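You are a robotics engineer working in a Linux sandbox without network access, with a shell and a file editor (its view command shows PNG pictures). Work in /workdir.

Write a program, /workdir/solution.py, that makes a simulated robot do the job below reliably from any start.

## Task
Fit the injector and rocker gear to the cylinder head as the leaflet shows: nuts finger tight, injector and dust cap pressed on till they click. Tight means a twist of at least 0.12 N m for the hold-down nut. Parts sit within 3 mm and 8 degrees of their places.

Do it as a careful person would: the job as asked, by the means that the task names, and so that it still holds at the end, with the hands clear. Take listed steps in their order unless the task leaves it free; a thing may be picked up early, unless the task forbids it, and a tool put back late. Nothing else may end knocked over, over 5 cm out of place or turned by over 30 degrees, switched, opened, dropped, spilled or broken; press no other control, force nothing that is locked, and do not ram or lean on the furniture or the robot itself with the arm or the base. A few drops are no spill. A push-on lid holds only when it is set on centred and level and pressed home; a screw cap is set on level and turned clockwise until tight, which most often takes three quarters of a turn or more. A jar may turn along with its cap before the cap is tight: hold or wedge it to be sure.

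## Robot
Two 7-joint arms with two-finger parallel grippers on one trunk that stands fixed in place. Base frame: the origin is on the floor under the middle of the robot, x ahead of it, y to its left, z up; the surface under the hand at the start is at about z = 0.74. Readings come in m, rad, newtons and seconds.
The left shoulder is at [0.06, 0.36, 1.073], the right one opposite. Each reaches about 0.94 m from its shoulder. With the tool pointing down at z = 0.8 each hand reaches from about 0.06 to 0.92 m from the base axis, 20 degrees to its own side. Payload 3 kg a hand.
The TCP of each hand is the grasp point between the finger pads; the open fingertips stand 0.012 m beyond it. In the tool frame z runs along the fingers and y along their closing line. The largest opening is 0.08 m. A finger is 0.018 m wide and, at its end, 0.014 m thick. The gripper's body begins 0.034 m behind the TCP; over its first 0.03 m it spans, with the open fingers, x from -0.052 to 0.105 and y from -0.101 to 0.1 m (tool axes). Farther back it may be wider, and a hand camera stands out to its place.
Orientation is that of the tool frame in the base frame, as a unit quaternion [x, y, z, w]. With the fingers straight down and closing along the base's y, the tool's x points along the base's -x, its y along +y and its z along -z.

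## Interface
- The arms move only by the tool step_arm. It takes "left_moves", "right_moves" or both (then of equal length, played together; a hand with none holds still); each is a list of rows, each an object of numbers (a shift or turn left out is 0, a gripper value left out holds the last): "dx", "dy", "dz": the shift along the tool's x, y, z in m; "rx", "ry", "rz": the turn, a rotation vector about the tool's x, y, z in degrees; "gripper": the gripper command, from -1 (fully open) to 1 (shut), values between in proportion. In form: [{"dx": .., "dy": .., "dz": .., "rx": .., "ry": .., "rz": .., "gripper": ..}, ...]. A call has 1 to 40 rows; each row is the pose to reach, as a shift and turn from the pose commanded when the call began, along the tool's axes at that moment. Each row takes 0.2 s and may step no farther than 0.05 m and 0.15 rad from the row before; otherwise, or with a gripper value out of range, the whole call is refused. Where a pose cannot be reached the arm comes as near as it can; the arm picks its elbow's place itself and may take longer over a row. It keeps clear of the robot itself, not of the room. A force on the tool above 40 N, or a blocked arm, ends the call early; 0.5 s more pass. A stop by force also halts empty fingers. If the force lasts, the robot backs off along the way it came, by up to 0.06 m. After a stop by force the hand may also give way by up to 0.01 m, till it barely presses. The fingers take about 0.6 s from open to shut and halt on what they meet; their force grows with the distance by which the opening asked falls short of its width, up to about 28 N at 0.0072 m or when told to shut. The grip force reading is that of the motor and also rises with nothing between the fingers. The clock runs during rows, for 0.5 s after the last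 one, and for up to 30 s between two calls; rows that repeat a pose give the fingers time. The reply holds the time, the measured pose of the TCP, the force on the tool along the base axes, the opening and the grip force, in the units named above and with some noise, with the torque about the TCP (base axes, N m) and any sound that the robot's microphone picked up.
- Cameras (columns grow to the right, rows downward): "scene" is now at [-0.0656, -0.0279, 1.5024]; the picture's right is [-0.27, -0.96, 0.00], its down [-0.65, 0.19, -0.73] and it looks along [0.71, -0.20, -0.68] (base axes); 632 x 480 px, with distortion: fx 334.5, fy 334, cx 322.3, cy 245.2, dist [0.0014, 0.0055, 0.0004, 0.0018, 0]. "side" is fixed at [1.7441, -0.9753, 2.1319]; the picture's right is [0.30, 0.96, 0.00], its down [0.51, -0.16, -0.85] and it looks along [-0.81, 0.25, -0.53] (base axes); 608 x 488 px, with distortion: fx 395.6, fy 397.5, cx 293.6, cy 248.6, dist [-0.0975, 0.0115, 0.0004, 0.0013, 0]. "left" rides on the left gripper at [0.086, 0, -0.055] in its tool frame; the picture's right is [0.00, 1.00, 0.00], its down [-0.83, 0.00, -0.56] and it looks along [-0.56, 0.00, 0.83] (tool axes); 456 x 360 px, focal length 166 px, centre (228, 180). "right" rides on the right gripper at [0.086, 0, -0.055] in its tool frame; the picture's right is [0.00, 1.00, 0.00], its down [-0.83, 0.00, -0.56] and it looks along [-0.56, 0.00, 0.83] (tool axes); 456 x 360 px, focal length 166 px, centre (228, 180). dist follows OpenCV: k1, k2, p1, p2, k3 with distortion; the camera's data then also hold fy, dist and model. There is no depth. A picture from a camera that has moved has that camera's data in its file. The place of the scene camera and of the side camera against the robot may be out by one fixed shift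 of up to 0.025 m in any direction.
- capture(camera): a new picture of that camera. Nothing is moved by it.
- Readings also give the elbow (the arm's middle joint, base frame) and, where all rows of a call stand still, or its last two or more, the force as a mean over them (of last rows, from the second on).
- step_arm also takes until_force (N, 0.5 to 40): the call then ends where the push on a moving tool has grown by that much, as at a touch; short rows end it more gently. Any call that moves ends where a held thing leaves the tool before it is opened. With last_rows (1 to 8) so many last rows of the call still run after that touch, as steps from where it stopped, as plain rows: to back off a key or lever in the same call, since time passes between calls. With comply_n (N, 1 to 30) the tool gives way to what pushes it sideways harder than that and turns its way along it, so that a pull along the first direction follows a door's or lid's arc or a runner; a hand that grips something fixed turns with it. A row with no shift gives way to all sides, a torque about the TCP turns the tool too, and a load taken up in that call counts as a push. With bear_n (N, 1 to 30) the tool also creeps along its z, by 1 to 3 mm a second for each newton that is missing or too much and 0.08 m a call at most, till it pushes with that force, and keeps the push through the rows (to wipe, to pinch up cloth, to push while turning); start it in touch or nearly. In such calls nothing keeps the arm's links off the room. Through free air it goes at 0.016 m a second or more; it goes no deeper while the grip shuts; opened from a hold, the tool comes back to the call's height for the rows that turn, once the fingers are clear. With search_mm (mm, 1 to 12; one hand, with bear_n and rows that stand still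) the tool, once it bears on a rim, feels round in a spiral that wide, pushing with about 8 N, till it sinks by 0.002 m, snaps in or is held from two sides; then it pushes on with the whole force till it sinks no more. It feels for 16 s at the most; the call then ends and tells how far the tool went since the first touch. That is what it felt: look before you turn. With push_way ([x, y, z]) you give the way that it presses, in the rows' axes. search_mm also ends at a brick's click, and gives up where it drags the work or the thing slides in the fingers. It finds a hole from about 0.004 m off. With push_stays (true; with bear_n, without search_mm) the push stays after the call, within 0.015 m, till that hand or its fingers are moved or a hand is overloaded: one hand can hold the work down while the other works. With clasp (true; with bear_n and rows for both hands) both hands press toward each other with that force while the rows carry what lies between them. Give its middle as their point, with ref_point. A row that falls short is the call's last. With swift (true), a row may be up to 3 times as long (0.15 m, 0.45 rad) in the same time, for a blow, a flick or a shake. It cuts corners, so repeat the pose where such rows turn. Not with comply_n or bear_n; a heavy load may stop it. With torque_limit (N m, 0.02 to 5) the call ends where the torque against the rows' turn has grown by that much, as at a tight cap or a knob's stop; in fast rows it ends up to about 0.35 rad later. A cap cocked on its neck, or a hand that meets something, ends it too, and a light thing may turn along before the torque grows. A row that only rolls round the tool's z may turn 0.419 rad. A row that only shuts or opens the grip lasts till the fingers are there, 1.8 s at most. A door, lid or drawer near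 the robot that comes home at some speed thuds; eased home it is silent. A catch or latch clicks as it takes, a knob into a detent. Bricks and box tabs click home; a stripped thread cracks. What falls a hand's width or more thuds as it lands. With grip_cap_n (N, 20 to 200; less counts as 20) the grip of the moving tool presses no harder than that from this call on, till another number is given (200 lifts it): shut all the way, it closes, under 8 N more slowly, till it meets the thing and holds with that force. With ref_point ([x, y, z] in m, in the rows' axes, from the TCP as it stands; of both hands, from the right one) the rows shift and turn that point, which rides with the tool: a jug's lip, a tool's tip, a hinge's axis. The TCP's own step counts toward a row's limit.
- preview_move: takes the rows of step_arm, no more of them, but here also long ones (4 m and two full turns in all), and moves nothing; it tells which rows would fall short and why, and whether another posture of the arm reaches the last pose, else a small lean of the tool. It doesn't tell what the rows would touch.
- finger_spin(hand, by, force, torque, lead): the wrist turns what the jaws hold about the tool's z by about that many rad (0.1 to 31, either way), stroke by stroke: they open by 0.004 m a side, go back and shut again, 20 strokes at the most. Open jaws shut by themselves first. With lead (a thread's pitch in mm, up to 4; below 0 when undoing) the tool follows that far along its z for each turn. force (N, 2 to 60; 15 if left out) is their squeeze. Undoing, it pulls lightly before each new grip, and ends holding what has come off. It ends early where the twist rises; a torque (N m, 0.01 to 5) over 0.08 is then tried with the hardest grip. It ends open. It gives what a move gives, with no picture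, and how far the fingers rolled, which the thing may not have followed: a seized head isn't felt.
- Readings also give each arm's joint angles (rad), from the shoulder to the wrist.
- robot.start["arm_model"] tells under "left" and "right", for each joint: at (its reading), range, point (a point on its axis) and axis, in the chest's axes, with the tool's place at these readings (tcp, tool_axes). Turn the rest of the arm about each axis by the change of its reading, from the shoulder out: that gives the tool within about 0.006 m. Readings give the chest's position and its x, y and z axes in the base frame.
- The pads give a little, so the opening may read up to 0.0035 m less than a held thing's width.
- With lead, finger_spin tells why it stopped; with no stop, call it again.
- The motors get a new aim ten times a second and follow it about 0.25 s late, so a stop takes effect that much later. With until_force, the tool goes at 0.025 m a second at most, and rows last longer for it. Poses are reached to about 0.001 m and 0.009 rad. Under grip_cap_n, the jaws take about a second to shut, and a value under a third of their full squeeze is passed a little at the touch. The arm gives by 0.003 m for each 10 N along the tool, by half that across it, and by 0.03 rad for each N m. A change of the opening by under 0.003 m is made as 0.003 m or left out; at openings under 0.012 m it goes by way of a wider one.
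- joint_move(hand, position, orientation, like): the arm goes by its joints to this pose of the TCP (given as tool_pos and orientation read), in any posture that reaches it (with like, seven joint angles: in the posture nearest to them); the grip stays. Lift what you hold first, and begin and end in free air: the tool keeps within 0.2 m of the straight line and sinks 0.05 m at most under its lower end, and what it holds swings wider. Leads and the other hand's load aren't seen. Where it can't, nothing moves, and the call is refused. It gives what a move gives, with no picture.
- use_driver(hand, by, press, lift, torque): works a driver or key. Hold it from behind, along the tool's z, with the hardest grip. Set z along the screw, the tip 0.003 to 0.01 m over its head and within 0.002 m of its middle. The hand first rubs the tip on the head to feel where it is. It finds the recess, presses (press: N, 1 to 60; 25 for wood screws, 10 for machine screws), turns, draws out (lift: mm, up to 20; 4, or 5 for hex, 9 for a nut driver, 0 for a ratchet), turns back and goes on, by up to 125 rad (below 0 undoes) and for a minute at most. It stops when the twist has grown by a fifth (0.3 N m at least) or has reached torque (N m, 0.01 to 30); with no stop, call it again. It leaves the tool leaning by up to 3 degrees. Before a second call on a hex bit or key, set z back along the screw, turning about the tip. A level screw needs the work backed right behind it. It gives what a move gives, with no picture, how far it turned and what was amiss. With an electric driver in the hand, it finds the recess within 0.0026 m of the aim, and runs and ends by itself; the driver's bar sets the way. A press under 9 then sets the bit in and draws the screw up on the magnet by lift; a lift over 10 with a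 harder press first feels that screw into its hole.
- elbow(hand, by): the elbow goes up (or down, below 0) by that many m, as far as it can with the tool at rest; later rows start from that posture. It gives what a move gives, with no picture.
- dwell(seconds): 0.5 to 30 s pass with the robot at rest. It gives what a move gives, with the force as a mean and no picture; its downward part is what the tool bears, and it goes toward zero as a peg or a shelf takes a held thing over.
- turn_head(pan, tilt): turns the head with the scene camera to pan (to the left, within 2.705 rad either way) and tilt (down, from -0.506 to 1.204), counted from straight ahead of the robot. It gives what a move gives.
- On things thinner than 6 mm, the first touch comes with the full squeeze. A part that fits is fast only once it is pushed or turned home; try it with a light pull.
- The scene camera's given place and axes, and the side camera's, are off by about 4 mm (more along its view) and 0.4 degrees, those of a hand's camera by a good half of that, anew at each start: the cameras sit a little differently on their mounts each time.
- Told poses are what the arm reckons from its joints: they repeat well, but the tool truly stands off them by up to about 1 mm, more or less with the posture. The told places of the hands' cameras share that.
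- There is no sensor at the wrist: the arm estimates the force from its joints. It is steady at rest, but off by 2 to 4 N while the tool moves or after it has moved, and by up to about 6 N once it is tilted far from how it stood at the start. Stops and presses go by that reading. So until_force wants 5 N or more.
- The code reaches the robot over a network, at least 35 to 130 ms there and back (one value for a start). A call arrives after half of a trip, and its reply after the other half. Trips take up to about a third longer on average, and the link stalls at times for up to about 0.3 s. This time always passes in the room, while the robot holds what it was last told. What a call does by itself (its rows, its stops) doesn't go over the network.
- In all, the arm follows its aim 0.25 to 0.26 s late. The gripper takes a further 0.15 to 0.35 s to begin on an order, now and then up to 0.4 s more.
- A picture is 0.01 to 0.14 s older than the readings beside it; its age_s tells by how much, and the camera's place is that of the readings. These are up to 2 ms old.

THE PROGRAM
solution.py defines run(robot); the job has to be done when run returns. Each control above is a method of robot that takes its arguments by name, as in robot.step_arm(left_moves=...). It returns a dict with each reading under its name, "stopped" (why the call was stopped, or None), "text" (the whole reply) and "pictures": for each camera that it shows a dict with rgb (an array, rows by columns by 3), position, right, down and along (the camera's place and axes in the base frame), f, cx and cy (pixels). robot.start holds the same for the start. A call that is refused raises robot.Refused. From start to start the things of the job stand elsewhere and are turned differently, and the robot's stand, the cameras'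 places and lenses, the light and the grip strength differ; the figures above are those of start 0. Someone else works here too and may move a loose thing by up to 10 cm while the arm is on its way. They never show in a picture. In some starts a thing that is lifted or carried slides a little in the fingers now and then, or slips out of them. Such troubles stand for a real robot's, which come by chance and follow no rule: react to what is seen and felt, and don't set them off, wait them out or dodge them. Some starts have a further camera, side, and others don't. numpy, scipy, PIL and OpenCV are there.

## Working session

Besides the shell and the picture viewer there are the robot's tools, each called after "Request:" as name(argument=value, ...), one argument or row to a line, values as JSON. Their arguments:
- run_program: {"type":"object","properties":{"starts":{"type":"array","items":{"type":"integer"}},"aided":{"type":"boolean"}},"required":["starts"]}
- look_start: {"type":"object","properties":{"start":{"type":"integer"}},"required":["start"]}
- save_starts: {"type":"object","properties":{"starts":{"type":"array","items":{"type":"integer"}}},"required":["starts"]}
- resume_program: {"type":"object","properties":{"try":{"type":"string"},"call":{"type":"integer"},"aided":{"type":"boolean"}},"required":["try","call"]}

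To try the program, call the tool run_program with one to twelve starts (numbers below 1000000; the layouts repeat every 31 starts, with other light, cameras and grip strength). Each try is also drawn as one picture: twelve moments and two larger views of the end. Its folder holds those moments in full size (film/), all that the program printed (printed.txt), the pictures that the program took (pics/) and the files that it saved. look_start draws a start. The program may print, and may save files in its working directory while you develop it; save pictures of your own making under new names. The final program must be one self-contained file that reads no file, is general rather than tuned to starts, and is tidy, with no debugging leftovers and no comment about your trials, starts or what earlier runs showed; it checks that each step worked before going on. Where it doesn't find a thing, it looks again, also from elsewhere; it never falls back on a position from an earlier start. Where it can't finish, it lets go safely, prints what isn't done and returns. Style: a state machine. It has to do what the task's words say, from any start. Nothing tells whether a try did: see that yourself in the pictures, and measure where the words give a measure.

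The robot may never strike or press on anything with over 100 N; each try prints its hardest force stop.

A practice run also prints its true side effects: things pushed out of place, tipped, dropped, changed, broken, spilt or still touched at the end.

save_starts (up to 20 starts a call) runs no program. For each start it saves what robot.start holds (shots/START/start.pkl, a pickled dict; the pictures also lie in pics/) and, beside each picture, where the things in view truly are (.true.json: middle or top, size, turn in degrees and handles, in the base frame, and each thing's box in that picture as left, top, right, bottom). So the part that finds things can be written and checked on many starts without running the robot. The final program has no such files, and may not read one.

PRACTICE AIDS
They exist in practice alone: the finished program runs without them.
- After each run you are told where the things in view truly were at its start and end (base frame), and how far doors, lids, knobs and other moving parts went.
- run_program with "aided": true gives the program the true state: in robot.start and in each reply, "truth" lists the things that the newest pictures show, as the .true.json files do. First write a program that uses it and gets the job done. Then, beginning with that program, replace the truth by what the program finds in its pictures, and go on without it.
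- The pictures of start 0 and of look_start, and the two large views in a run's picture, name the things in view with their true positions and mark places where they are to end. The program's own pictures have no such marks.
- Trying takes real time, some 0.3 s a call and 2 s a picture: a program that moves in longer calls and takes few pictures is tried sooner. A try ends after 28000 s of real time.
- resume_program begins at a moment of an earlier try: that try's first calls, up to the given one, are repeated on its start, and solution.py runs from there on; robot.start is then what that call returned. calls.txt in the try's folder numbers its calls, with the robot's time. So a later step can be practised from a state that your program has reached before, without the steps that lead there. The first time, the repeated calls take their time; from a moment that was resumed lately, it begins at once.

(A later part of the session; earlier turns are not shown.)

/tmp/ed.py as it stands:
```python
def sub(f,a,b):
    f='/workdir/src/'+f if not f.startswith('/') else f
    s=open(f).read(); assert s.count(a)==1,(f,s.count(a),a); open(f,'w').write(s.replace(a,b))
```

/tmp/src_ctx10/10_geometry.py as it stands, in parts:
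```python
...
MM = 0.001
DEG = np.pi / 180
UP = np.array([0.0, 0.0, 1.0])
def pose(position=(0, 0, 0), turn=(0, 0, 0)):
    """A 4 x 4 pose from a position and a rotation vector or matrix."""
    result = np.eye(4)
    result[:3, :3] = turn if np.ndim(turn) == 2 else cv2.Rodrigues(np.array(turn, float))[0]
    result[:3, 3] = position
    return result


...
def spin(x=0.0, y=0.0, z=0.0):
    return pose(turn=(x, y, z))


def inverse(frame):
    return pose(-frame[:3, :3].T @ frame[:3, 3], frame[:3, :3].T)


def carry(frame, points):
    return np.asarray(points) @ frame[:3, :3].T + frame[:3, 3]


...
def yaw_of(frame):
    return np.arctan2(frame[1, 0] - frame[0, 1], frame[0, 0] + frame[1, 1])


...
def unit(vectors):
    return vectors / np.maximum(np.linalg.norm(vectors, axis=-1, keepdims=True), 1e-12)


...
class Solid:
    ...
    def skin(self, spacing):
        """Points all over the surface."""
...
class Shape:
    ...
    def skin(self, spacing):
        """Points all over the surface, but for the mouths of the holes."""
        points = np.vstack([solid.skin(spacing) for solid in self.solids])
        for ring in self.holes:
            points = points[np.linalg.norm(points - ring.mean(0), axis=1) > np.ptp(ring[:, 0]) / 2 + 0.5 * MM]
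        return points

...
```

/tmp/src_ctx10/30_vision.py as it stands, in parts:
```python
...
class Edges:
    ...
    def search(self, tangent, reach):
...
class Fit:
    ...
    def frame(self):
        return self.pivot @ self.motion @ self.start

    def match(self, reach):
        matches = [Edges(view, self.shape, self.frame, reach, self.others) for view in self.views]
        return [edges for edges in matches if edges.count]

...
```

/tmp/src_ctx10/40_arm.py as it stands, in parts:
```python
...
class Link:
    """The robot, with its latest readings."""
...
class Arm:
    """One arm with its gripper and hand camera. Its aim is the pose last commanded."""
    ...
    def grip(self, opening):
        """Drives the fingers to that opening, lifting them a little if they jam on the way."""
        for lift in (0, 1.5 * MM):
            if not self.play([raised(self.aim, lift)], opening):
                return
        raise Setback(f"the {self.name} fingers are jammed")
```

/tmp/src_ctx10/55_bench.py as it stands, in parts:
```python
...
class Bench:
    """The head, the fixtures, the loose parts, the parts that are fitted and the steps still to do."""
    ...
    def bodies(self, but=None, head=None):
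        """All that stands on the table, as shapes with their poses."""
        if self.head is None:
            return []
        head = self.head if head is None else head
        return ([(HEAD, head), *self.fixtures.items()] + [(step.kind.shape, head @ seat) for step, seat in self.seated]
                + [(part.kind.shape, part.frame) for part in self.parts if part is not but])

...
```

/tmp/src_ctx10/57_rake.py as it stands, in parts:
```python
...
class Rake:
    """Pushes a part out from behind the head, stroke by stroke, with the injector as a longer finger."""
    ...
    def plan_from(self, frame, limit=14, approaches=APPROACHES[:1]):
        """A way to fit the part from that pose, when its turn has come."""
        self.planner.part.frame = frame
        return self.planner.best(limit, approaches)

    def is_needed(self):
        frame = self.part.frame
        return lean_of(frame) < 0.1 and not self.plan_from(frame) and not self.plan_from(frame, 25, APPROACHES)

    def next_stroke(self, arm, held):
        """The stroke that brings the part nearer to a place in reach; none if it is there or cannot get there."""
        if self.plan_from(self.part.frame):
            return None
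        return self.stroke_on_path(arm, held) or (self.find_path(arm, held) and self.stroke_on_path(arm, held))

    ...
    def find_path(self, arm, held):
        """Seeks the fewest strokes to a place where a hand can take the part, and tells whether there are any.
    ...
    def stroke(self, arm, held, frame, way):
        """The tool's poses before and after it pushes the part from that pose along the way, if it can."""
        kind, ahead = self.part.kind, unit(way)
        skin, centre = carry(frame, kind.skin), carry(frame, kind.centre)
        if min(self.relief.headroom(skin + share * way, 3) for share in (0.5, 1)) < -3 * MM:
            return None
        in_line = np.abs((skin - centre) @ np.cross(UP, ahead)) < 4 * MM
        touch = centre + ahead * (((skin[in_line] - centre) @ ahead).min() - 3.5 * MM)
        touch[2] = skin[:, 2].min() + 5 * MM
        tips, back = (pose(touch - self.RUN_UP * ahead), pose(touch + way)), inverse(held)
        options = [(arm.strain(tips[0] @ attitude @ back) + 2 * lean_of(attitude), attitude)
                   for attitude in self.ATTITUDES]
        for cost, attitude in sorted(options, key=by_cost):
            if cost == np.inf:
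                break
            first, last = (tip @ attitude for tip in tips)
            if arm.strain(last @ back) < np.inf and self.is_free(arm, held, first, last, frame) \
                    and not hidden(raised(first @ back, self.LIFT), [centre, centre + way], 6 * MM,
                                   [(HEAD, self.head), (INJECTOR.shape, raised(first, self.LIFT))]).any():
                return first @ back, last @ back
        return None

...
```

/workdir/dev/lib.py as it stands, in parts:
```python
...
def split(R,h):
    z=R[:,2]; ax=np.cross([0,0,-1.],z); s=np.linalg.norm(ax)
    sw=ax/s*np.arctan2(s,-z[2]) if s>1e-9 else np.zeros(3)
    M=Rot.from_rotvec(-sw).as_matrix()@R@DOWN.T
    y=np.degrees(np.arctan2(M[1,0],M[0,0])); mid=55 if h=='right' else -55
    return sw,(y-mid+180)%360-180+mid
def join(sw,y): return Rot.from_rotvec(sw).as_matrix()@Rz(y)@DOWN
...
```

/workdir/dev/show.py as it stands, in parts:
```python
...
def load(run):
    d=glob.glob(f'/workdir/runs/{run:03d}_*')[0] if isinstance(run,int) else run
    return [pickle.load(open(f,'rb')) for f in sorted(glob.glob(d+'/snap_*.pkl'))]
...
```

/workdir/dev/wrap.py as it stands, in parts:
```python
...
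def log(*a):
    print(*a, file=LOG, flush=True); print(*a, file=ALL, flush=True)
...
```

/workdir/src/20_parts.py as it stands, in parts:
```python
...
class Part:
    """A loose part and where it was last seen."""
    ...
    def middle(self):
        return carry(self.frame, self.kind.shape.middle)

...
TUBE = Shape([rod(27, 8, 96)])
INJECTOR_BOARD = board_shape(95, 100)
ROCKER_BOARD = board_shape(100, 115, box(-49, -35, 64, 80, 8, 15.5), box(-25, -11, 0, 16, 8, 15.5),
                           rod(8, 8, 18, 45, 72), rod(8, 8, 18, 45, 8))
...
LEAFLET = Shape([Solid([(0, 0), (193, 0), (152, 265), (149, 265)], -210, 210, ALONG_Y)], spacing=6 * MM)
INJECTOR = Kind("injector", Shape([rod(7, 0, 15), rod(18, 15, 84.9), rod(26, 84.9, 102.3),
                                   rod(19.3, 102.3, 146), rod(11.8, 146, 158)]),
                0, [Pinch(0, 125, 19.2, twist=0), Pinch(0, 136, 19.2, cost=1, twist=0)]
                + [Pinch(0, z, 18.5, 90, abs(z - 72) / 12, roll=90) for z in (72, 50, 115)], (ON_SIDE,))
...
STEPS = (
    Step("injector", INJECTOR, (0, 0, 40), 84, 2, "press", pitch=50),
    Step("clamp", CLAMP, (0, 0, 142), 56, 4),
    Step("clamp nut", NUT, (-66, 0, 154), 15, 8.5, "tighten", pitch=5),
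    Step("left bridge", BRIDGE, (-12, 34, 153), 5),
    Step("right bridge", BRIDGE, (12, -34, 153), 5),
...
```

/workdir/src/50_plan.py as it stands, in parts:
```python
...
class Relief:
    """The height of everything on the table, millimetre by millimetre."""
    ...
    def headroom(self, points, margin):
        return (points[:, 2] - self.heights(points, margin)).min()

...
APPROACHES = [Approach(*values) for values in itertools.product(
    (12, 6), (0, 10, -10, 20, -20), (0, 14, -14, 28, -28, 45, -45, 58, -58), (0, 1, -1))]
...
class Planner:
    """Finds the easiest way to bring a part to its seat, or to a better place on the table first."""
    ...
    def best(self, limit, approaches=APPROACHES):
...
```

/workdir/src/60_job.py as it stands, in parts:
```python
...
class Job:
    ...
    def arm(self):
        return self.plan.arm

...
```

View /workdir/view/a.png

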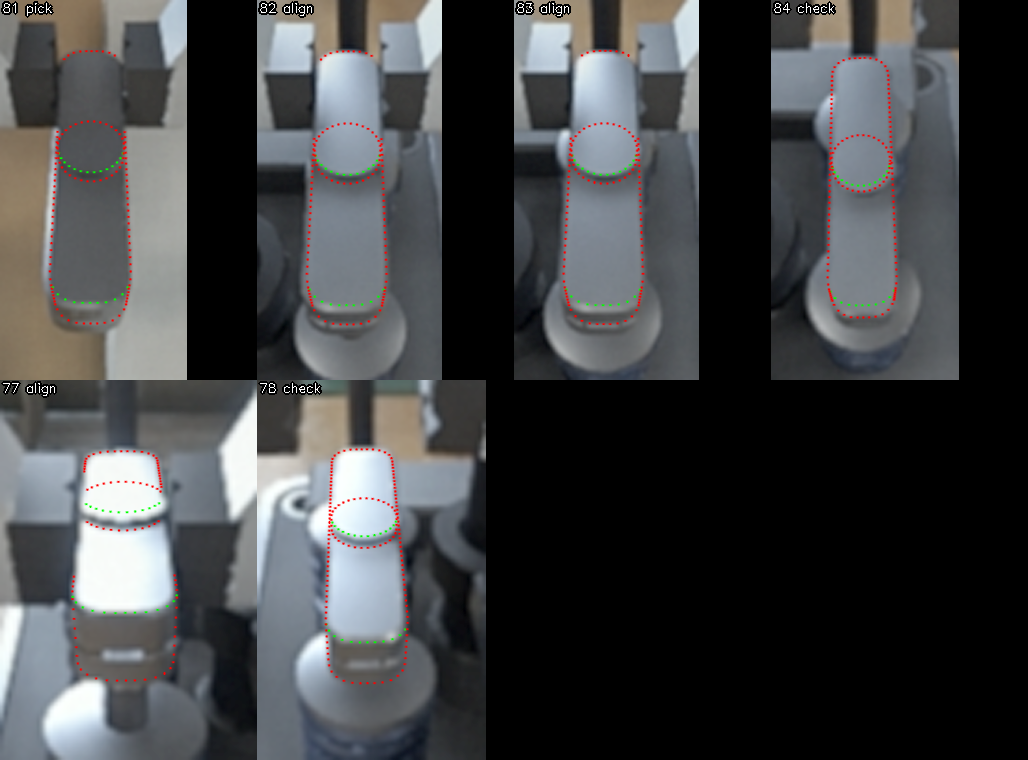

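```bash
cd /workdir && cat > /tmp/slid.py <<'E'
import re,glob,numpy as np,sys
rows=[]
for f in sorted(glob.glob('runs/0[23]*/log.txt')):
    if int(f[5:8])<21: continue
    L=open(f).read().split('\n'); prev=None
    for l in L:
        if l.startswith('== pick'): prev=None
        m=re.match(r'  see_held (.*?) v\[(\d+)\] sup ([\d.]+) (SLID)? change \[(.*?)\]\[(.*?)\] err \[(.*?)\]',l)
        if m:
            ch=np.array(m[5].split(),float); rot=np.array(m[6].split(),float); err=np.array(m[7].split(),float)
            if m[4] and np.linalg.norm(ch)>1.8: rows.append((f[5:-8],m[1],m[2],m[3],ch,rot,err,prev is None))
            prev=err
np.set_printoptions(precision=1,suppress=True)
for r in rows:
    if r[1]!='injector' and np.linalg.norm(r[6])<15: print(r[0],r[1],r[2],r[3],r[4],r[5],'err',r[6],'first' if r[7] else '')
E
python3 /tmp/slid.py | awk '{print}' | cut -c1-130 | tail -90
```

```text
022_start103 nut 224 0.70 [-1.8 -0.6 -1. ] [ 0.  -1.1  0.3] err [ 0.7 -0.  -0.2] first
022_start107 nut 95 0.74 [ 0.4  0.  -2.4] [ 0.4 -0.3 -0.2] err [ 0.4 -0.7 -0.5] 
022_start110 clamp 62 0.66 [2.4 0.4 0.8] [-0.1 -4.5  0.8] err [-1.   1.2 -2.1] first
022_start110 clamp 63 0.50 [-2.4 -0.3 -3.6] [ 0.2  4.3 -0.6] err [-0.7  1.3  1. ] 
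022_start110 pedestal 87 0.41 [ 0.2  1.  -2.9] [ 1.  -0.8 -0.7] err [ 3.7  0.3 -0.2] first
022_start110 pedestal 94 0.46 [-0.1 -0.3 -5.4] [-0.6  1.3  0.5] err [-0.4 -0.2 -0.1] 
022_start110 nut 130 0.61 [-0.   0.5  2.1] [0.2 9.9 0.1] err [-0.5  0.8 -1.1] first
022_start110 nut 139 0.50 [-1.4  0.  -2.7] [ 0.1 13.9 -1.7] err [0.5 1.4 4.1] 
022_start110 dust cap 167 0.56 [ 1.1 -0.  -1.7] [ 0.   3.6 -0. ] err [ 3.3  0.5 -3.9] 
022_start111 nut 148 0.59 [ 0.2  0.2 -4.2] [ 0.3  0.1 -0. ] err [-0.1  0.3 -1.2] first
022_start115 bridge 86 0.73 [-0.1 -1.8 -0.7] [-8.6  0.   0.1] err [-0.3 -0.8 -0.6] first
022_start120 bridge 80 0.35 [-0.1 -0.2 -2.7] [ 0.2  0.5 -0.1] err [-1.5 -0.1 -2.3] 
022_start94 short rocker 101 0.50 [ 1.   0.2 -3.6] [ 0.5 -4.4 -0.5] err [-1.  -0.2  0.1] 
022_start95 clamp 85 0.60 [-0.9 -0.  -6. ] [-0.1  3.1 -0. ] err [-0.2 -0.7  0.5] 
022_start99 bridge 94 0.53 [-0.5 -0.  -1.8] [-0.3  6.7  0. ] err [ 0.2  0.6 -1.9] 
022_start99 bridge 97 0.29 [-1.4  0.4 -4.1] [ 0.1  5.  -0.8] err [ 1.4 -0.4 -5.4] 
023_start128 nut 87 0.60 [ 1.5  0.2 -2.6] [-0.1 -5.7  0.1] err [-0.9 -0.9 -0.8] 
023_start133 bridge 85 0.63 [ 1.3  0.5 -4.6] [-0.7 -1.3 -0.7] err [-0.   0.3  0.5] first
023_start138 nut 73 0.66 [ 0.4  0.  -3.8] [ 0.2 -2.  -0.1] err [ 0.6  0.2 -0.1] 
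024_start155 clamp 57 0.57 [-1.3 -0.2 -3.7] [ 0.2  2.2 -0.4] err [-0.3  0.1  0.2] 
024_start162 clamp 57 0.61 [-1.1  0.1 -4.4] [0.2 3.  0.1] err [-0.4  0.5  0.4] 
024_start162 nut 63 0.73 [-1.5  0.1 -3. ] [ 0.1  1.  -0. ] err [-0.5  0.7  1. ] 
024_start164 clamp 53 0.54 [-0.9 -0.1 -4.9] [ 0.4  3.2 -0.2] err [0.9 0.1 0.8] 
024_start164 bridge 76 0.61 [ 1.5 -0.1 -4.2] [ 0.6 -1.1 -0.2] err [ 0.8 -0.3  0.5] first
024_start166 bridge 93 0.51 [0.2 0.2 1.9] [ 0.2 -2.7  0.5] err [0.1 0.4 1.2] 
024_start169 short rocker 130 0.33 [ 1.5  0.  -2.6] [ 0.6 -6.6 -0.7] err [ 0.7  0.6 -4.6] first
024_start169 short rocker 137 0.49 [-0.4 -3.1  3.1] [-10.3   0.2  -0.3] err [ 0.2  0.2 -0.6] first
024_start169 dust cap 174 0.57 [-1.8 -0.2  0.2] [0.1 9.2 0. ] err [-0.3  0.  -1.3] 
024_start182 bridge 136 0.80 [ 0.  -4.2  2. ] [-8.6  0.  -0. ] err [ 0.3 -1.  -3.7] 
024_start182 nut 234 0.59 [ 0.4  0.  -2.8] [-0.1  2.   0.1] err [ 0.3 -0.2  0.2] first
025_start159 pedestal 73 0.43 [-0.2 -0.8 -4.9] [-1.4 -0.   0.1] err [ 0.8 -1.3  0.7] 
025_start159 long rocker 78 0.59 [-1.4  0.4  1.3] [-0.   2.8 -0.1] err [-0.3 -1.   0.9] first
025_start162 clamp 58 0.56 [-1.3  0.3 -4.2] [0.1 3.1 0.3] err [-0.2 -0.3 -0. ] 
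025_start166 bridge 63 0.52 [1.4 0.1 1.4] [-0.2 -2.8  0.8] err [0.8 0.2 1.6] 
025_start166 short rocker 127 0.69 [ 1.4 -0.  -2.1] [-0.1 -3.4 -0.1] err [0.9 0.5 0.2] 
025_start181 dust cap 138 0.52 [ 2.3  0.2 -1.4] [ 0.1 -0.8  0. ] err [ 0.   1.8 -2.2] first
025_start191 clamp 58 0.56 [ 2.5 -0.  -0.7] [ 0.2 -1.3 -0.1] err [-0.7 -1.3 -2.1] first
025_start191 short rocker 95 0.59 [1.4 0.5 3.4] [ 0.  -4.7 -0.1] err [0.6 0.2 0.5] first
025_start191 dust cap 129 0.56 [ 2.8 -0.6 -1.8] [-0.2 -3.   0. ] err [-0.5 -0.5 -3.2] first
025_start205 long rocker 91 0.42 [-4.9  0.4 -6.7] [0.1 6.9 0.3] err [0.4 0.1 0.1] first
026_start161 dust cap 172 0.49 [ 2.   0.4 -1.4] [ 0.2 -1.  -0. ] err [-0.2  1.3 -1.2] first
026_start205 long rocker 89 0.23 [-0.3 -0.6 -8.2] [-0.1  5.8 -0.3] err [-1.4  2.3  1.7] first
026_start205 long rocker 90 0.40 [-2.5  0.5 -3.8] [0.3 5.3 0.4] err [1.1 0.1 0. ] 
026_start209 dust cap 114 0.68 [ 1.3 -0.3 -1.3] [ 0.5 -1.5  0. ] err [-1.6  0.7 -0.8] first
026_start211 nut 97 0.56 [-0.3  0.4  2.1] [-0.  -0.5 -0.3] err [-2.1  0.6  0.6] first
026_start214 short rocker 102 0.48 [ 3.2  0.8 -1.8] [ 0.3 -4.2  0.5] err [ 1.1 -1.3 -2.8] first
026_start214 dust cap 128 0.72 [ 2.3 -0.  -2.8] [ 0.1 -6.7  0. ] err [-0.2 -3.4 -1.7] 
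026_start215 nut 113 0.71 [-0.8  0.1 -1.7] [-0.1 -0.5 -0.1] err [-1.9 -0.4  0.4] 
026_start215 pedestal 192 0.37 [ 0.4 -4.2  0.5] [ 1.9 -0.  -2. ] err [ 0.1  0.5 -0.9] first
026_start216 pedestal 80 0.34 [ 0.7  0.2 -2.2] [ 0.2 -1.1 -0.3] err [ 0.4  1.2 -2. ] first
029_start205 bridge 89 0.54 [ 0.6 -0.   1.9] [-0.1 -3.   0.1] err [0.4 0.7 1.4] 
029_start205 long rocker 106 0.41 [-3.5  0.2 -7.9] [0.4 7.9 0.2] err [-0.3  0.7 -0.2] first
029_start207 nut 111 0.43 [ 2.3 -0.7 -0.8] [ 0.  -9.9  0. ] err [ 0.9 -1.6 -1.9] first
029_start207 nut 112 0.42 [-1.8 -0.  -0.3] [0.2 9.1 0.1] err [ 0.  -1.2 -1.5] 
029_start207 dust cap 129 0.55 [ 3.4  0.3 -0.4] [-0.  -4.4  0. ] err [ 0.6 -1.2 -1.1] first
029_start222 short rocker 133 0.53 [ 1.2  0.6 -2. ] [-0.6 -0.3  0.2] err [ 1.7 -0.9 -0.4] first
029_start222 nut 175 0.60 [ 0.9 -0.1 -2.5] [ 0.2 -2.3  0.1] err [ 1.2  0.4 -1.2] 
029_start222 dust cap 181 0.63 [-0.3 -0.  -4. ] [-0.1 11.1 -0. ] err [-0.3 -1.1 -1.4] 
029_start236 clamp 59 0.56 [-1.   0.2 -4.4] [ 0.4  3.8 -0.1] err [ 0.8 -0.2  0.3] 
029_start236 long rocker 88 0.38 [-3.   0.2 -4.8] [0.6 6.4 0.5] err [-1.6  1.5  2.4] first
029_start236 long rocker 89 0.50 [-2.5 -0.1 -7.3] [-0.1  6.3 -0.1] err [-1.1  0.8 -0.2] 
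029_start236 dust cap 121 0.69 [ 1.2 -0.  -1.4] [ 0.  -1.8  0. ] err [ 0.4  2.2 -1.7] 
029_start238 dust cap 124 0.62 [ 3.4 -0.  -0.1] [-0.  -7.7  0. ] err [-0.4  0.1 -0.5] first
030_start225 clamp 63 0.56 [ 0.1  0.1 -3.5] [-0.2  2.   0. ] err [-0.   0.6 -0.3] 
030_start225 long rocker 124 0.55 [-1.2  0.4 -3.6] [-0.   4.3  0.4] err [4.1 0.8 0.5] 
030_start225 nut 154 0.60 [-0.6 -0.1 -3.3] [-0.1 -4.  -0. ] err [-0.2  0.1 -0.9] 
030_start227 nut 139 0.41 [ 4.8  0.1 -0.8] [  0.3 -13.    0.1] err [-0.6  0.1 -5.2] first
030_start228 short rocker 120 0.48 [ 1.2  0.1 -3. ] [ 0.1 -5.1 -0.1] err [-1.8 -0.1 -0.1] 
031_start226 bridge 117 0.60 [-1.3 -0.  -2.4] [0.1 5.6 0.2] err [ 1.7  0.7 -2. ] 
031_start231 clamp 59 0.59 [ 0.1 -0.  -3.9] [ 0.3  1.7 -0.5] err [-0.3 -0.1 -0.8] 
031_start231 bridge 85 0.40 [-1.2 -0.  -1.8] [-0.2  8.9  0. ] err [-10.9  -6.   -1.5] first
031_start231 dust cap 238 0.69 [-0.8 -0.4 -1.7] [ -0.7   2.7 -22.9] err [-0.2  0.9 -0. ] 
031_start234 nut 191 0.51 [ 1.  -0.  -3.1] [ 0.3 -2.2  0. ] err [ 0.5 -0.3 -0.4] 
032_start224 pedestal 130 0.33 [ 4.8 -2.1 -4. ] [-1.  -0.4 -0.4] err [-0.7  0.8  0.5] first
032_start224 pedestal 140 0.29 [ 0.2 -2.9 -0.4] [-0.2  0.1 -4.9] err [-0.1  0.8  0. ] 
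032_start229 nut 226 0.67 [-1.7  0.1  2. ] [ 0.2  3.5 -0.2] err [-0.3 -1.9 -0.6] first
032_start233 clamp 151 0.31 [ 1.   0.  -2.5] [ 0.2  2.1 -0.2] err [-0.8 -0.7 -9.8] first
032_start235 nut 267 0.39 [-0.4 -0.  -4.1] [ 0.1 -7.6  0.1] err [ 1.1 -1.4 -0.7] first
032_start237 clamp 61 0.57 [ 1.  -0.2 -2.4] [-0.1 -2.6 -0. ] err [0.4 0.1 1. ] 
032_start237 pedestal 92 0.59 [2.7 1.4 0.3] [ 0.1 -0.6  1. ] err [-0.2  1.7 -2.6] 
032_start237 nut 190 0.70 [ 0.6 -0.1 -2.8] [ 0.3 -2.  -0.1] err [1.  0.  0.2] 
032_start239 pedestal 167 0.39 [ 1.9 -0.2 -4.5] [-0.2 -2.  -0.1] err [-0.5  0.3  2.1] 
032_start239 nut 240 0.41 [ 3.8 -0.1  0.6] [0.  2.7 0.1] err [-0.5  1.4 -7.8] first
032_start239 dust cap 279 0.54 [ 2.1  0.2 -1.5] [0.1 0.2 0. ] err [-0.5  2.1 -1.3] first
```

```bash
cd /workdir && for f in runs/0*/log.txt; do n=$(grep -c "== push_out" $f); if [ $n -gt 0 ]; then s=${f#*start}; s=${s%/*}; k=$(awk '/== push_out/{p=1} /== align/{p=0} p' $f | grep -c "n=9 {'until"); echo "$f layout $((s%31)) strokes $k"; fi; done; grep -l "does not sit right" runs/0[23]*/log.txt | head -20; cat dev/t_rake.py; cat src/55_bench.py
```

```text
runs/020_start32/log.txt layout 1 strokes 0
runs/020_start33/log.txt layout 2 strokes 8
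runs/020_start37/log.txt layout 6 strokes 9
runs/020_start45/log.txt layout 14 strokes 4
runs/020_start53/log.txt layout 22 strokes 6
runs/020_start57/log.txt layout 26 strokes 2
runs/022_start107/log.txt layout 14 strokes 5
runs/022_start115/log.txt layout 22 strokes 3
runs/022_start119/log.txt layout 26 strokes 2
runs/022_start94/log.txt layout 1 strokes 4
runs/022_start95/log.txt layout 2 strokes 12
runs/022_start99/log.txt layout 6 strokes 3
runs/023_start130/log.txt layout 6 strokes 8
runs/023_start138/log.txt layout 14 strokes 5
runs/023_start150/log.txt layout 26 strokes 2
runs/024_start161/log.txt layout 6 strokes 5
runs/024_start169/log.txt layout 14 strokes 5
runs/024_start181/log.txt layout 26 strokes 2
runs/025_start161/log.txt layout 6 strokes 7
runs/025_start181/log.txt layout 26 strokes 2
runs/026_start161/log.txt layout 6 strokes 13
runs/029_start218/log.txt layout 1 strokes 4
runs/030_start223/log.txt layout 6 strokes 12
runs/031_start231/log.txt layout 14 strokes 5
runs/032_start239/log.txt layout 22 strokes 6
runs/033_start301/log.txt layout 22 strokes 7
runs/033_start305/log.txt layout 26 strokes 2
runs/033_start311/log.txt layout 1 strokes 4
runs/033_start312/log.txt layout 2 strokes 10
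runs/023_start130/log.txt
runs/023_start132/log.txt
runs/023_start133/log.txt
runs/023_start135/log.txt
runs/023_start150/log.txt
runs/023_start151/log.txt
runs/024_start164/log.txt
runs/024_start169/log.txt
runs/030_start226/log.txt
exec(open('/workdir/dev/data.py').read())
L=pickle.load(open('/workdir/dev/layouts.pkl','rb')); K={s.kind.name:s.kind for s in STEPS}; SH=dict(LEAFLET=LEAFLET,TUBE=TUBE,A=INJECTOR_BOARD,B=ROCKER_BOARD)
class R: pass
for s in map(int,sys.argv[1:]):
    r=R(); r.start=pickle.load(open(f'/workdir/shots/{s}/start.pkl','rb')); link=Link(r); arms=[Arm(link,n) for n in('left','right')]
    head,fx,P=L[s]; b=Bench(); b.head=head; b.fixtures={SH[n]:f for n,f in fx}; b.parts=[Part(K[n],f) for n,f in P]
    for a in arms:a.head=head
    inj=[p for p in b.parts if p.kind is INJECTOR][0]; t=time.time()
    plans=[Planner([a],inj,STEPS[0],Relief(b.bodies(inj))).best(45) for a in arms]
    print(s,'head',head[:2,3],[(p.arm.name,round(p.cost),round(p.grip.pitch/DEG)) for p in plans if p])
    b.parts.remove(inj)
    for p in b.parts:
        if (p.middle-head[:3,3])[0]<0.1 or abs((p.middle-head[:3,3])[1])>0.25: continue
        t=time.time(); rk=Rake(arms,b,p); need=rk.is_needed(); need and print('  ',p.kind.name,(p.middle-head[:3,3])[:2],need,f'{time.time()-t:.0f}s',flush=True)
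        if need:
            for pl in plans:
                if pl:
                    t=time.time(); held=inverse(pl.grip.tool); g=rk.path[-1] if rk.find_path(pl.arm,held) else None
                    txt=''
                    if g is not None:
                        st=rk.stroke_on_path(pl.arm,held); txt=f'n={len(rk.path)-1} lean {lean_of(st[0]@held)/DEG:.0f} heading {yaw_of(st[0]@DOWN)/DEG:.0f} strain {pl.arm.strain(st[0]):.1f}'
                    print('     ',pl.arm.name,None if g is None else (g-p.middle)[:2]*1000,txt,f'{time.time()-t:.0f}s',flush=True)


# ---------------------------------------------------------------- what is known of the table

FLAT = (5 * MM, 5 * MM, 0.1 * MM, 0.001, 0.001, 0.05)
HEADINGS = np.arange(-42, 43, 3) * DEG
TUBE_ON_BOARD = shift(50 * MM, 55 * MM)


class Bench:
    """The head, the fixtures, the loose parts, the parts that are fitted and the steps still to do."""

    def __init__(self):
        self.head, self.fixtures, self.parts, self.seated = None, {}, [], []
        self.steps = list(STEPS)

    def bodies(self, but=None, head=None):
        """All that stands on the table, as shapes with their poses."""
        if self.head is None:
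            return []
        head = self.head if head is None else head
        return ([(HEAD, head), *self.fixtures.items()] + [(step.kind.shape, head @ seat) for step, seat in self.seated]
                + [(part.kind.shape, part.frame) for part in self.parts if part is not but])

    def outlook(self, part):
        """The last step that takes such a part, and all else that will stand on the table by then."""
        index = max(index for index, step in enumerate(STEPS) if step.kind is part.kind)
        later = [step.kind for step in STEPS[index + 1:]]
        return STEPS[index], ([(HEAD, self.head), *self.fixtures.items()]
                              + [(step.kind.shape, self.head @ step.seat) for step in STEPS[:index]]
                              + [(other.kind.shape, other.frame) for other in self.parts if other.kind in later])

    def missing(self):
        """The kinds of part of which too few have been found."""
        known, needed = [part.kind for part in self.parts], [step.kind for step in self.steps]
        return {kind for kind in needed if needed.count(kind) > known.count(kind)}

    def airspace(self, but=None):
        """The relief for moving about, which allows for parts that have not been found yet."""
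        unseen = [BOARD + min(kind.size[2], PEDESTAL.size[2]) for kind in self.missing()]
        return Relief(self.bodies(but), TABLE + max(unseen, default=0))

    def is_taken(self, point, but=None):
        """Whether a known part lies at the point."""
        return bool(nearby([(part.kind.shape, part.frame) for part in self.parts if part is not but], point, 3 * MM))

    def add(self, part):
        if part.kind in self.missing() and not self.is_taken(part.middle):
            self.parts.append(part)

    def atlas(self, views, bodies, radius):
        """An atlas of the table about the head, without those bodies."""
        return Atlas(views, bodies, self.head[:2, 3], (0.38, 0.59), radius)

    def find_head(self, views):
        frames = Atlas(views, (), (0.68, -0.13), (0.2, 0.42), 0.16).outlines(HEAD, HEADINGS[::2], 3)
        fit = max((Fit(HEAD, frame, views, FLAT, (4, 3, 2, 1.5)) for frame in frames), key=lambda fit: fit.support)
        if fit.support < 0.15:
            raise Setback("the cylinder head was not found")
        self.head = fit.frame

    def find_fixtures(self, views):
        """Finds the kit boards, the tube that holds the injector and the leaflet."""
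        self.fixtures.clear()
        for shape in (ROCKER_BOARD, INJECTOR_BOARD, LEAFLET):
            if shape is LEAFLET:
                atlas = Atlas(views, self.bodies(), (0.76, self.head[1, 3]), (0.26, 0.59), 0.26)
                frames = atlas.paper_edges(np.ptp(shape.corners[:, 1]), HEADINGS, 6)
            else:
                atlas = self.atlas(views, screens(self.bodies()), 0.16)
                frames = [frame for frame in atlas.outlines(shape, HEADINGS, 3)
                          if all(gap(frame, other) > 0.15 for other in self.fixtures.values())]
            fits = [Fit(shape, frame, views, FLAT, (6, 4, 3, 2, 1.5), self.bodies()) for frame in frames]
            if not fits:
                raise Setback("the kit boards and the leaflet were not all found")
            self.fixtures[shape] = max(fits, key=lambda fit: fit.support).frame
        self.fixtures[TUBE] = self.fixtures[INJECTOR_BOARD] @ TUBE_ON_BOARD

    def leads(self, views, kinds, fallen):
        """The points where parts of these kinds may stand, the likeliest first; then where they may lie fallen."""
        if kinds[0].is_small:
            bodies = [body for body in self.bodies() if body[0] not in BOARDS]
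            yield from self.atlas(views, bodies, 0.02).yellow_spots(8)
            return
        atlas, tried = self.atlas(views, screens(self.bodies()), 0.085), []
        for attitudes, count in ((kinds[0].attitudes[:1], 4), (kinds[0].attitudes[1:] if fallen else (), 2)):
            found = []
            for kind, attitude in itertools.product(self.missing() & set(kinds), attitudes):
                frames = atlas.outlines(kind.shape, kind.headings(attitude, 7.5 * DEG), count, attitude, FLOORS)
                found += [(rank, carry(frame, kind.shape.middle)) for rank, frame in enumerate(frames)]
            for _, point in sorted(found, key=by_cost):
                if all(np.linalg.norm(other - point) > 15 * MM for other in tried):
                    tried.append(point)
                    yield point
```

```bash
cd /workdir && cat > /tmp/strokes.py <<'E'
import re,glob,pickle,numpy as np
np.set_printoptions(precision=0,suppress=True)
for f in sorted(glob.glob('runs/0*/log.txt')):
    if int(f[5:8])<22: continue
    L=open(f).read().split('\n')
    if not any('== push_out' in l for l in L): continue
    try: F=pickle.load(open(f.replace('log.txt','fits.pkl'),'rb'))
    except Exception: continue
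    s=int(f.split('start')[1].split('/')[0]); on=False; last=None; pend=None; p0=None; out=[]
    for l in L:
        if l.startswith('== '): on=l.startswith('== push_out'); 
        if not on: continue
        m=re.match(r'  recognise (.*?) v\[(\d+)\]',l)
        if m:
            fr=[x for x in F if x[0]==m[1] and x[1]==[int(m[2])]][-1][2]
            if pend is not None and last is not None and last[0]==m[1]:
                way=pend/np.linalg.norm(pend); d=(fr-last[1])[:2,3]*1000; ax=last[1][:2,0]
                off=np.degrees(np.arccos(abs(ax@way))); rot=np.degrees(np.arctan2(np.cross(np.r_[ax,0],np.r_[fr[:2,0],0])[2],ax@fr[:2,0]))
                if np.linalg.norm(d)<60: out.append(f'{m[1][:3]} a{off:.0f} p{d@way:.0f} s{abs(d[0]*way[1]-d[1]*way[0]):.0f} r{(rot+90)%180-90:.0f}')
            pend=None; last=(m[1],fr)
        m=re.search(r"n=(\d+) \{'until_force': 9\} pos=\[(.*?)\]",l)
        if m:
            p=np.array(m[2].split(),float)[:2]
            if m[1]=='9' and p0 is not None: pend=p-p0
            else: p0=p
    print(f[5:-8],'L',s%31,' | '.join(out))
E
python3 /tmp/strokes.py
```

```text
022_start107 L 14 nut a25 p30 s1 r-1 | nut a49 p20 s10 r-5 | nut a55 p27 s1 r30 | nut a90 p27 s0 r-4 | nut a37 p27 s1 r1
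022_start115 L 22 nut a16 p27 s2 r-1 | nut a59 p24 s7 r-52 | nut a33 p26 s0 r-52
022_start119 L 26 dus a61 p32 s3 r-1 | dus a21 p31 s6 r1
022_start94 L 1 nut a22 p31 s1 r11 | nut a79 p27 s8 r30 | nut a89 p33 s3 r-12 | nut a54 p28 s4 r-9
022_start95 L 2 bri a64 p18 s7 r13 | bri a68 p18 s6 r-12 | bri a25 p3 s3 r0 | bri a21 p2 s3 r4 | bri a21 p2 s4 r-0 | bri a13 p1 s3 r2 | bri a12 p1 s2 r2 | bri a10 p1 s2 r3 | bri a11 p2 s3 r3 | bri a8 p3 s3 r6 | bri a4 p1 s3 r7 | bri a7 p0 s2 r3
022_start99 L 6 dus a15 p22 s9 r0 | dus a51 p25 s7 r-0 | nut a27 p30 s48 r-43
023_start130 L 6 dus a89 p25 s8 r2 | dus a75 p21 s9 r2 | dus a13 p28 s7 r0 | dus a13 p27 s9 r-3 | nut a88 p31 s0 r-0 | nut a73 p29 s1 r-9 | nut a83 p31 s2 r12 | nut a50 p28 s6 r-8
023_start138 L 14 nut a30 p28 s2 r-13 | nut a51 p28 s3 r-36 | nut a43 p27 s2 r-7 | nut a88 p28 s0 r-54 | nut a17 p26 s6 r50
023_start150 L 26 dus a62 p32 s2 r2 | dus a30 p28 s8 r-7
024_start161 L 6 dus a15 p28 s9 r1 | nut a48 p24 s9 r-27 | nut a46 p28 s3 r-7 | nut a75 p28 s4 r6 | nut a61 p25 s7 r-4
024_start169 L 14 nut a14 p26 s5 r25 | nut a26 p25 s6 r37 | nut a41 p26 s2 r5 | nut a61 p26 s0 r-10 | nut a80 p31 s1 r17
024_start181 L 26 dus a39 p33 s1 r1 | dus a45 p33 s4 r3
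025_start161 L 6 dus a82 p26 s10 r11 | dus a14 p25 s9 r3 | dus a55 p28 s4 r-3 | dus a51 p27 s5 r-6 | dus a77 p28 s3 r3 | nut a65 p17 s10 r11 | nut a55 p24 s8 r-35
025_start181 L 26 dus a63 p32 s3 r-2 | dus a23 p30 s6 r2
026_start161 L 6 dus a89 p27 s7 r3 | dus a78 p22 s10 r-2 | dus a72 p28 s6 r5 | dus a55 p30 s5 r3 | dus a60 p27 s8 r3 | dus a2 p25 s9 r-3 | dus a45 p31 s4 r-1 | dus a20 p31 s0 r3 | nut a72 p27 s8 r16 | nut a70 p32 s0 r-16 | nut a74 p28 s4 r-5 | nut a78 p29 s2 r-19 | nut a76 p27 s4 r-5
029_start218 L 1 nut a9 p27 s6 r9 | nut a88 p26 s7 r-33 | nut a31 p29 s3 r26 | nut a81 p29 s1 r-18
030_start223 L 6 dus a87 p32 s4 r5 | dus a87 p32 s1 r-3 | dus a3 p24 s10 r-4 | dus a3 p24 s9 r0 | dus a72 p28 s5 r3 | dus a52 p30 s2 r-8 | nut a84 p28 s9 r27 | nut a89 p28 s2 r-11 | nut a71 p28 s3 r-5 | nut a63 p25 s7 r6 | nut a63 p31 s0 r-4 | nut a35 p29 s4 r4
031_start231 L 14 nut a36 p29 s1 r-6 | nut a82 p25 s5 r-20 | nut a89 p26 s5 r-16 | nut a52 p23 s7 r-6 | nut a60 p23 s6 r-8
032_start239 L 22 nut a86 p31 s1 r4 | nut a57 p19 s9 r-47 | nut a35 p29 s3 r-32 | nut a69 p28 s8 r8 | nut a36 p30 s0 r12 | nut a49 p27 s7 r6
033_start301 L 22 nut a71 p23 s10 r-2 | nut a84 p31 s3 r55 | nut a41 p27 s3 r-13 | nut a53 p26 s7 r-2 | nut a85 p29 s0 r-14 | nut a58 p27 s6 r17 | nut a16 p28 s3 r5
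033_start305 L 26 dus a90 p33 s1 r-2 | dus a21 p31 s3 r2
033_start311 L 1 nut a8 p28 s5 r2 | nut a62 p24 s9 r-16 | nut a84 p31 s3 r-7 | nut a62 p27 s7 r47
033_start312 L 2 bri a65 p18 s6 r12 | bri a64 p16 s7 r-13 | bri a23 p4 s5 r7 | bri a22 p4 s5 r6 | bri a21 p3 s4 r2 | bri a14 p1 s2 r2 | bri a14 p1 s2 r2 | bri a13 p1 s2 r2 | bri a10 p2 s4 r5
```

```bash
cd /workdir && rm -rf /tmp/src_ctx11 && cp -r src /tmp/src_ctx11 && cat /tmp/ed.py && cat dev/data.py | head -30 && cat > /tmp/e1.py <<'E'
exec(open('/tmp/ed.py').read())
sub('57_rake.py','''        skin, centre = carry(frame, kind.skin), carry(frame, kind.centre)
        if min(self.relief.headroom(skin + share * way, 3) for share in (0.5, 1)) < -3 * MM:
            return None
        in_line = np.abs((skin - centre) @ np.cross(UP, ahead)) < 4 * MM
        touch = centre + ahead * (((skin[in_line] - centre) @ ahead).min() - 3.5 * MM)
''','''        skin, centre = carry(frame, kind.skin), carry(frame, kind.centre)
        along, across = (skin - centre) @ ahead, (skin - centre) @ np.cross(UP, ahead)
        glances_off = np.ptp(across) < 0.85 * np.ptp(along)
        if glances_off or min(self.relief.headroom(skin + share * way, 3) for share in (0.5, 1)) < -3 * MM:
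            return None
        touch = centre + ahead * (along[np.abs(across) < 4 * MM].min() - 3.5 * MM)
''')
E
python3 /tmp/e1.py && cat > dev/t_rake2.py <<'E'
# Monte Carlo of raking with a rough model of the push: t_rake2.py layout runs
exec(open('/workdir/dev/data.py').read())
L=pickle.load(open('/workdir/dev/layouts.pkl','rb')); K={s.kind.name:s.kind for s in STEPS}; SH=dict(LEAFLET=LEAFLET,TUBE=TUBE,A=INJECTOR_BOARD,B=ROCKER_BOARD)
class R: pass
s=int(sys.argv[1]); rng=np.random.default_rng(0)
r=R(); r.start=pickle.load(open(f'/workdir/shots/{s}/start.pkl','rb')); link=Link(r); arms=[Arm(link,n) for n in('left','right')]
head,fx,P=L[s]; b=Bench(); b.head=head; b.fixtures={SH[n]:f for n,f in fx}; b.parts=[Part(K[n],f) for n,f in P]
for a in arms:a.head=head
inj=[p for p in b.parts if p.kind is INJECTOR][0]
plans=[p for p in (Planner([a],inj,STEPS[0],Relief(b.bodies(inj))).best(45) for a in arms) if p]
b.parts.remove(inj)
for p in b.parts:
    if (p.middle-head[:3,3])[0]<0.1: continue
    rk=Rake(arms,b,p)
    if not rk.is_needed(): continue
    f0=p.frame.copy()
    for pl in plans:
        held=inverse(pl.grip.tool); p.frame=f0.copy()
        if not rk.find_path(pl.arm,held): print(p.kind.name,pl.arm.name,'no path'); continue
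        print(p.kind.name,pl.arm.name,'path',(rk.path[:,:2]*1000).round().tolist())
        for n in range(int(sys.argv[2])):
            p.frame=f0.copy(); rk.path=[]; tr=[]; t=time.time()
            for k in range(12):
                st=rk.next_stroke(pl.arm,held)
                if not st: break
                way=unit((st[1]-st[0])[:3,3]); nrm=p.frame[:3,1]*np.sign(p.frame[:3,1]@way); c=nrm@way
                d=22*MM*c*unit(nrm+rng.uniform(0,1)*way)+np.r_[rng.normal(0,2*MM,2),0]
                m=p.middle; p.frame=pose(m+d)@spin(z=rng.normal(0,12*DEG))@pose(-m)@p.frame
                tr.append(f'({p.middle[0]*1000:.0f},{p.middle[1]*1000:.0f},{yaw_of(p.frame)/DEG:.0f})')
            pl2=rk.plan_from(p.frame,66,APPROACHES)
            print('  ',' '.join(tr),'easy' if rk.plan_from(p.frame) else ('cost %.0f'%pl2.cost if pl2 else 'STUCK'),f'{time.time()-t:.0f}s',flush=True)
E
timeout 550 python3 dev/t_rake2.py 2 8
```

```text
def sub(f,a,b):
    f='/workdir/src/'+f if not f.startswith('/') else f
    s=open(f).read(); assert s.count(a)==1,(f,s.count(a),a); open(f,'w').write(s.replace(a,b))
import sys,time,glob,os; sys.path.insert(0,'/workdir/dev')
from core0 import load_src
exec(load_src()); exec(open('/workdir/dev/truthpose.py').read())
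from show import *
np.set_printoptions(precision=2,suppress=True,linewidth=190)
def p6(f): return f"{np.round(f[:3,3]*1000,1)}{np.round(turn_of(f)/DEG,1)}"
class Data:
    def __init__(s,d):
        s.dir=d; s.start=int(d.split('start')[-1]); s.snaps=load(d); t=pickle.load(open(d+'/truth.pkl','rb'))
        s.T=t['T']; s.head=dict(zip(('left','right'),t['head'])); s.mount=dict(zip(('left','right'),t['mount'])); s.off=dict(zip(('left','right'),t['off']))
        s.parts,s.fix=truth_things(s.T)
    def views(s,tag,hand=None):
        out=[]
        for k,d in enumerate(s.snaps):
            if d['tag'] in ([tag] if isinstance(tag,str) else tag) and hand in (None,d['cam']):
                v=View(pic(d),d[d['cam']+'_width'],s.mount[d['cam']],0.65); v.tool[:3,3]-=s.off[d['cam']]; v.number=k; v.hand=d['cam']; v.truth=d.get('truth'); out.append(v)
        return out
def datasets(*starts):
    L=sorted((os.path.dirname(f) for f in glob.glob('/workdir/runs/*/truth.pkl')),key=lambda d:int(d.split('start')[-1]))
    for d in L:
        if not starts or int(d.split('start')[-1]) in starts: yield Data(d)
def overlay(view,items,size=300,pad=12,box=None,gamma=0.75,others=()):
    E=[Edges(view,sh,f,2,others) for sh,f in items]; E=[e for e in E if e.count]
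    if box is None:
        at=np.vstack([e.at for e in E]) if E else np.array([[0,0],[456,360.]])
        lo=np.maximum(at.min(0)-pad,0).astype(int); hi=np.minimum(at.max(0)+pad,[456,360]).astype(int)
    else: lo,hi=np.array(box[:2]),np.array(box[2:])
    s=size/max(hi-lo)
    im=cv2.resize(view.rgb[lo[1]:hi[1],lo[0]:hi[0]],None,fx=s,fy=s,interpolation=cv2.INTER_CUBIC)
    im=(255*(np.clip(im,0,255)/255)**gamma).astype(np.uint8)
bridge left no path
bridge right path [[905.0, -168.0], [879.0, -183.0], [864.0, -209.0], [856.0, -238.0]]
   (885,-177,-63) (871,-187,-51) (857,-202,-51) (850,-217,-60) (831,-222,-47) (823,-233,-43) easy 4s
   (886,-180,-75) (871,-190,-78) (852,-195,-73) (838,-202,-55) (830,-212,-46) (821,-221,-22) (832,-200,-37) (830,-217,-32) easy 9s
   (887,-180,-72) (868,-185,-78) (848,-188,-62) (827,-199,-54) cost 10 8s
   (884,-174,-80) (874,-182,-56) (860,-196,-69) (845,-205,-53) (833,-221,-34) easy 8s
   (884,-178,-52) (869,-196,-68) (851,-200,-81) (828,-207,-74) easy 5s
   (886,-179,-63) (871,-190,-72) (862,-198,-58) (856,-209,-75) (833,-218,-72) easy 4s
   (883,-180,-61) (870,-192,-48) (860,-211,-34) easy 10s
   (886,-177,-59) (871,-194,-61) (859,-206,-60) (839,-217,-78) (824,-223,-106) easy 7s
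```

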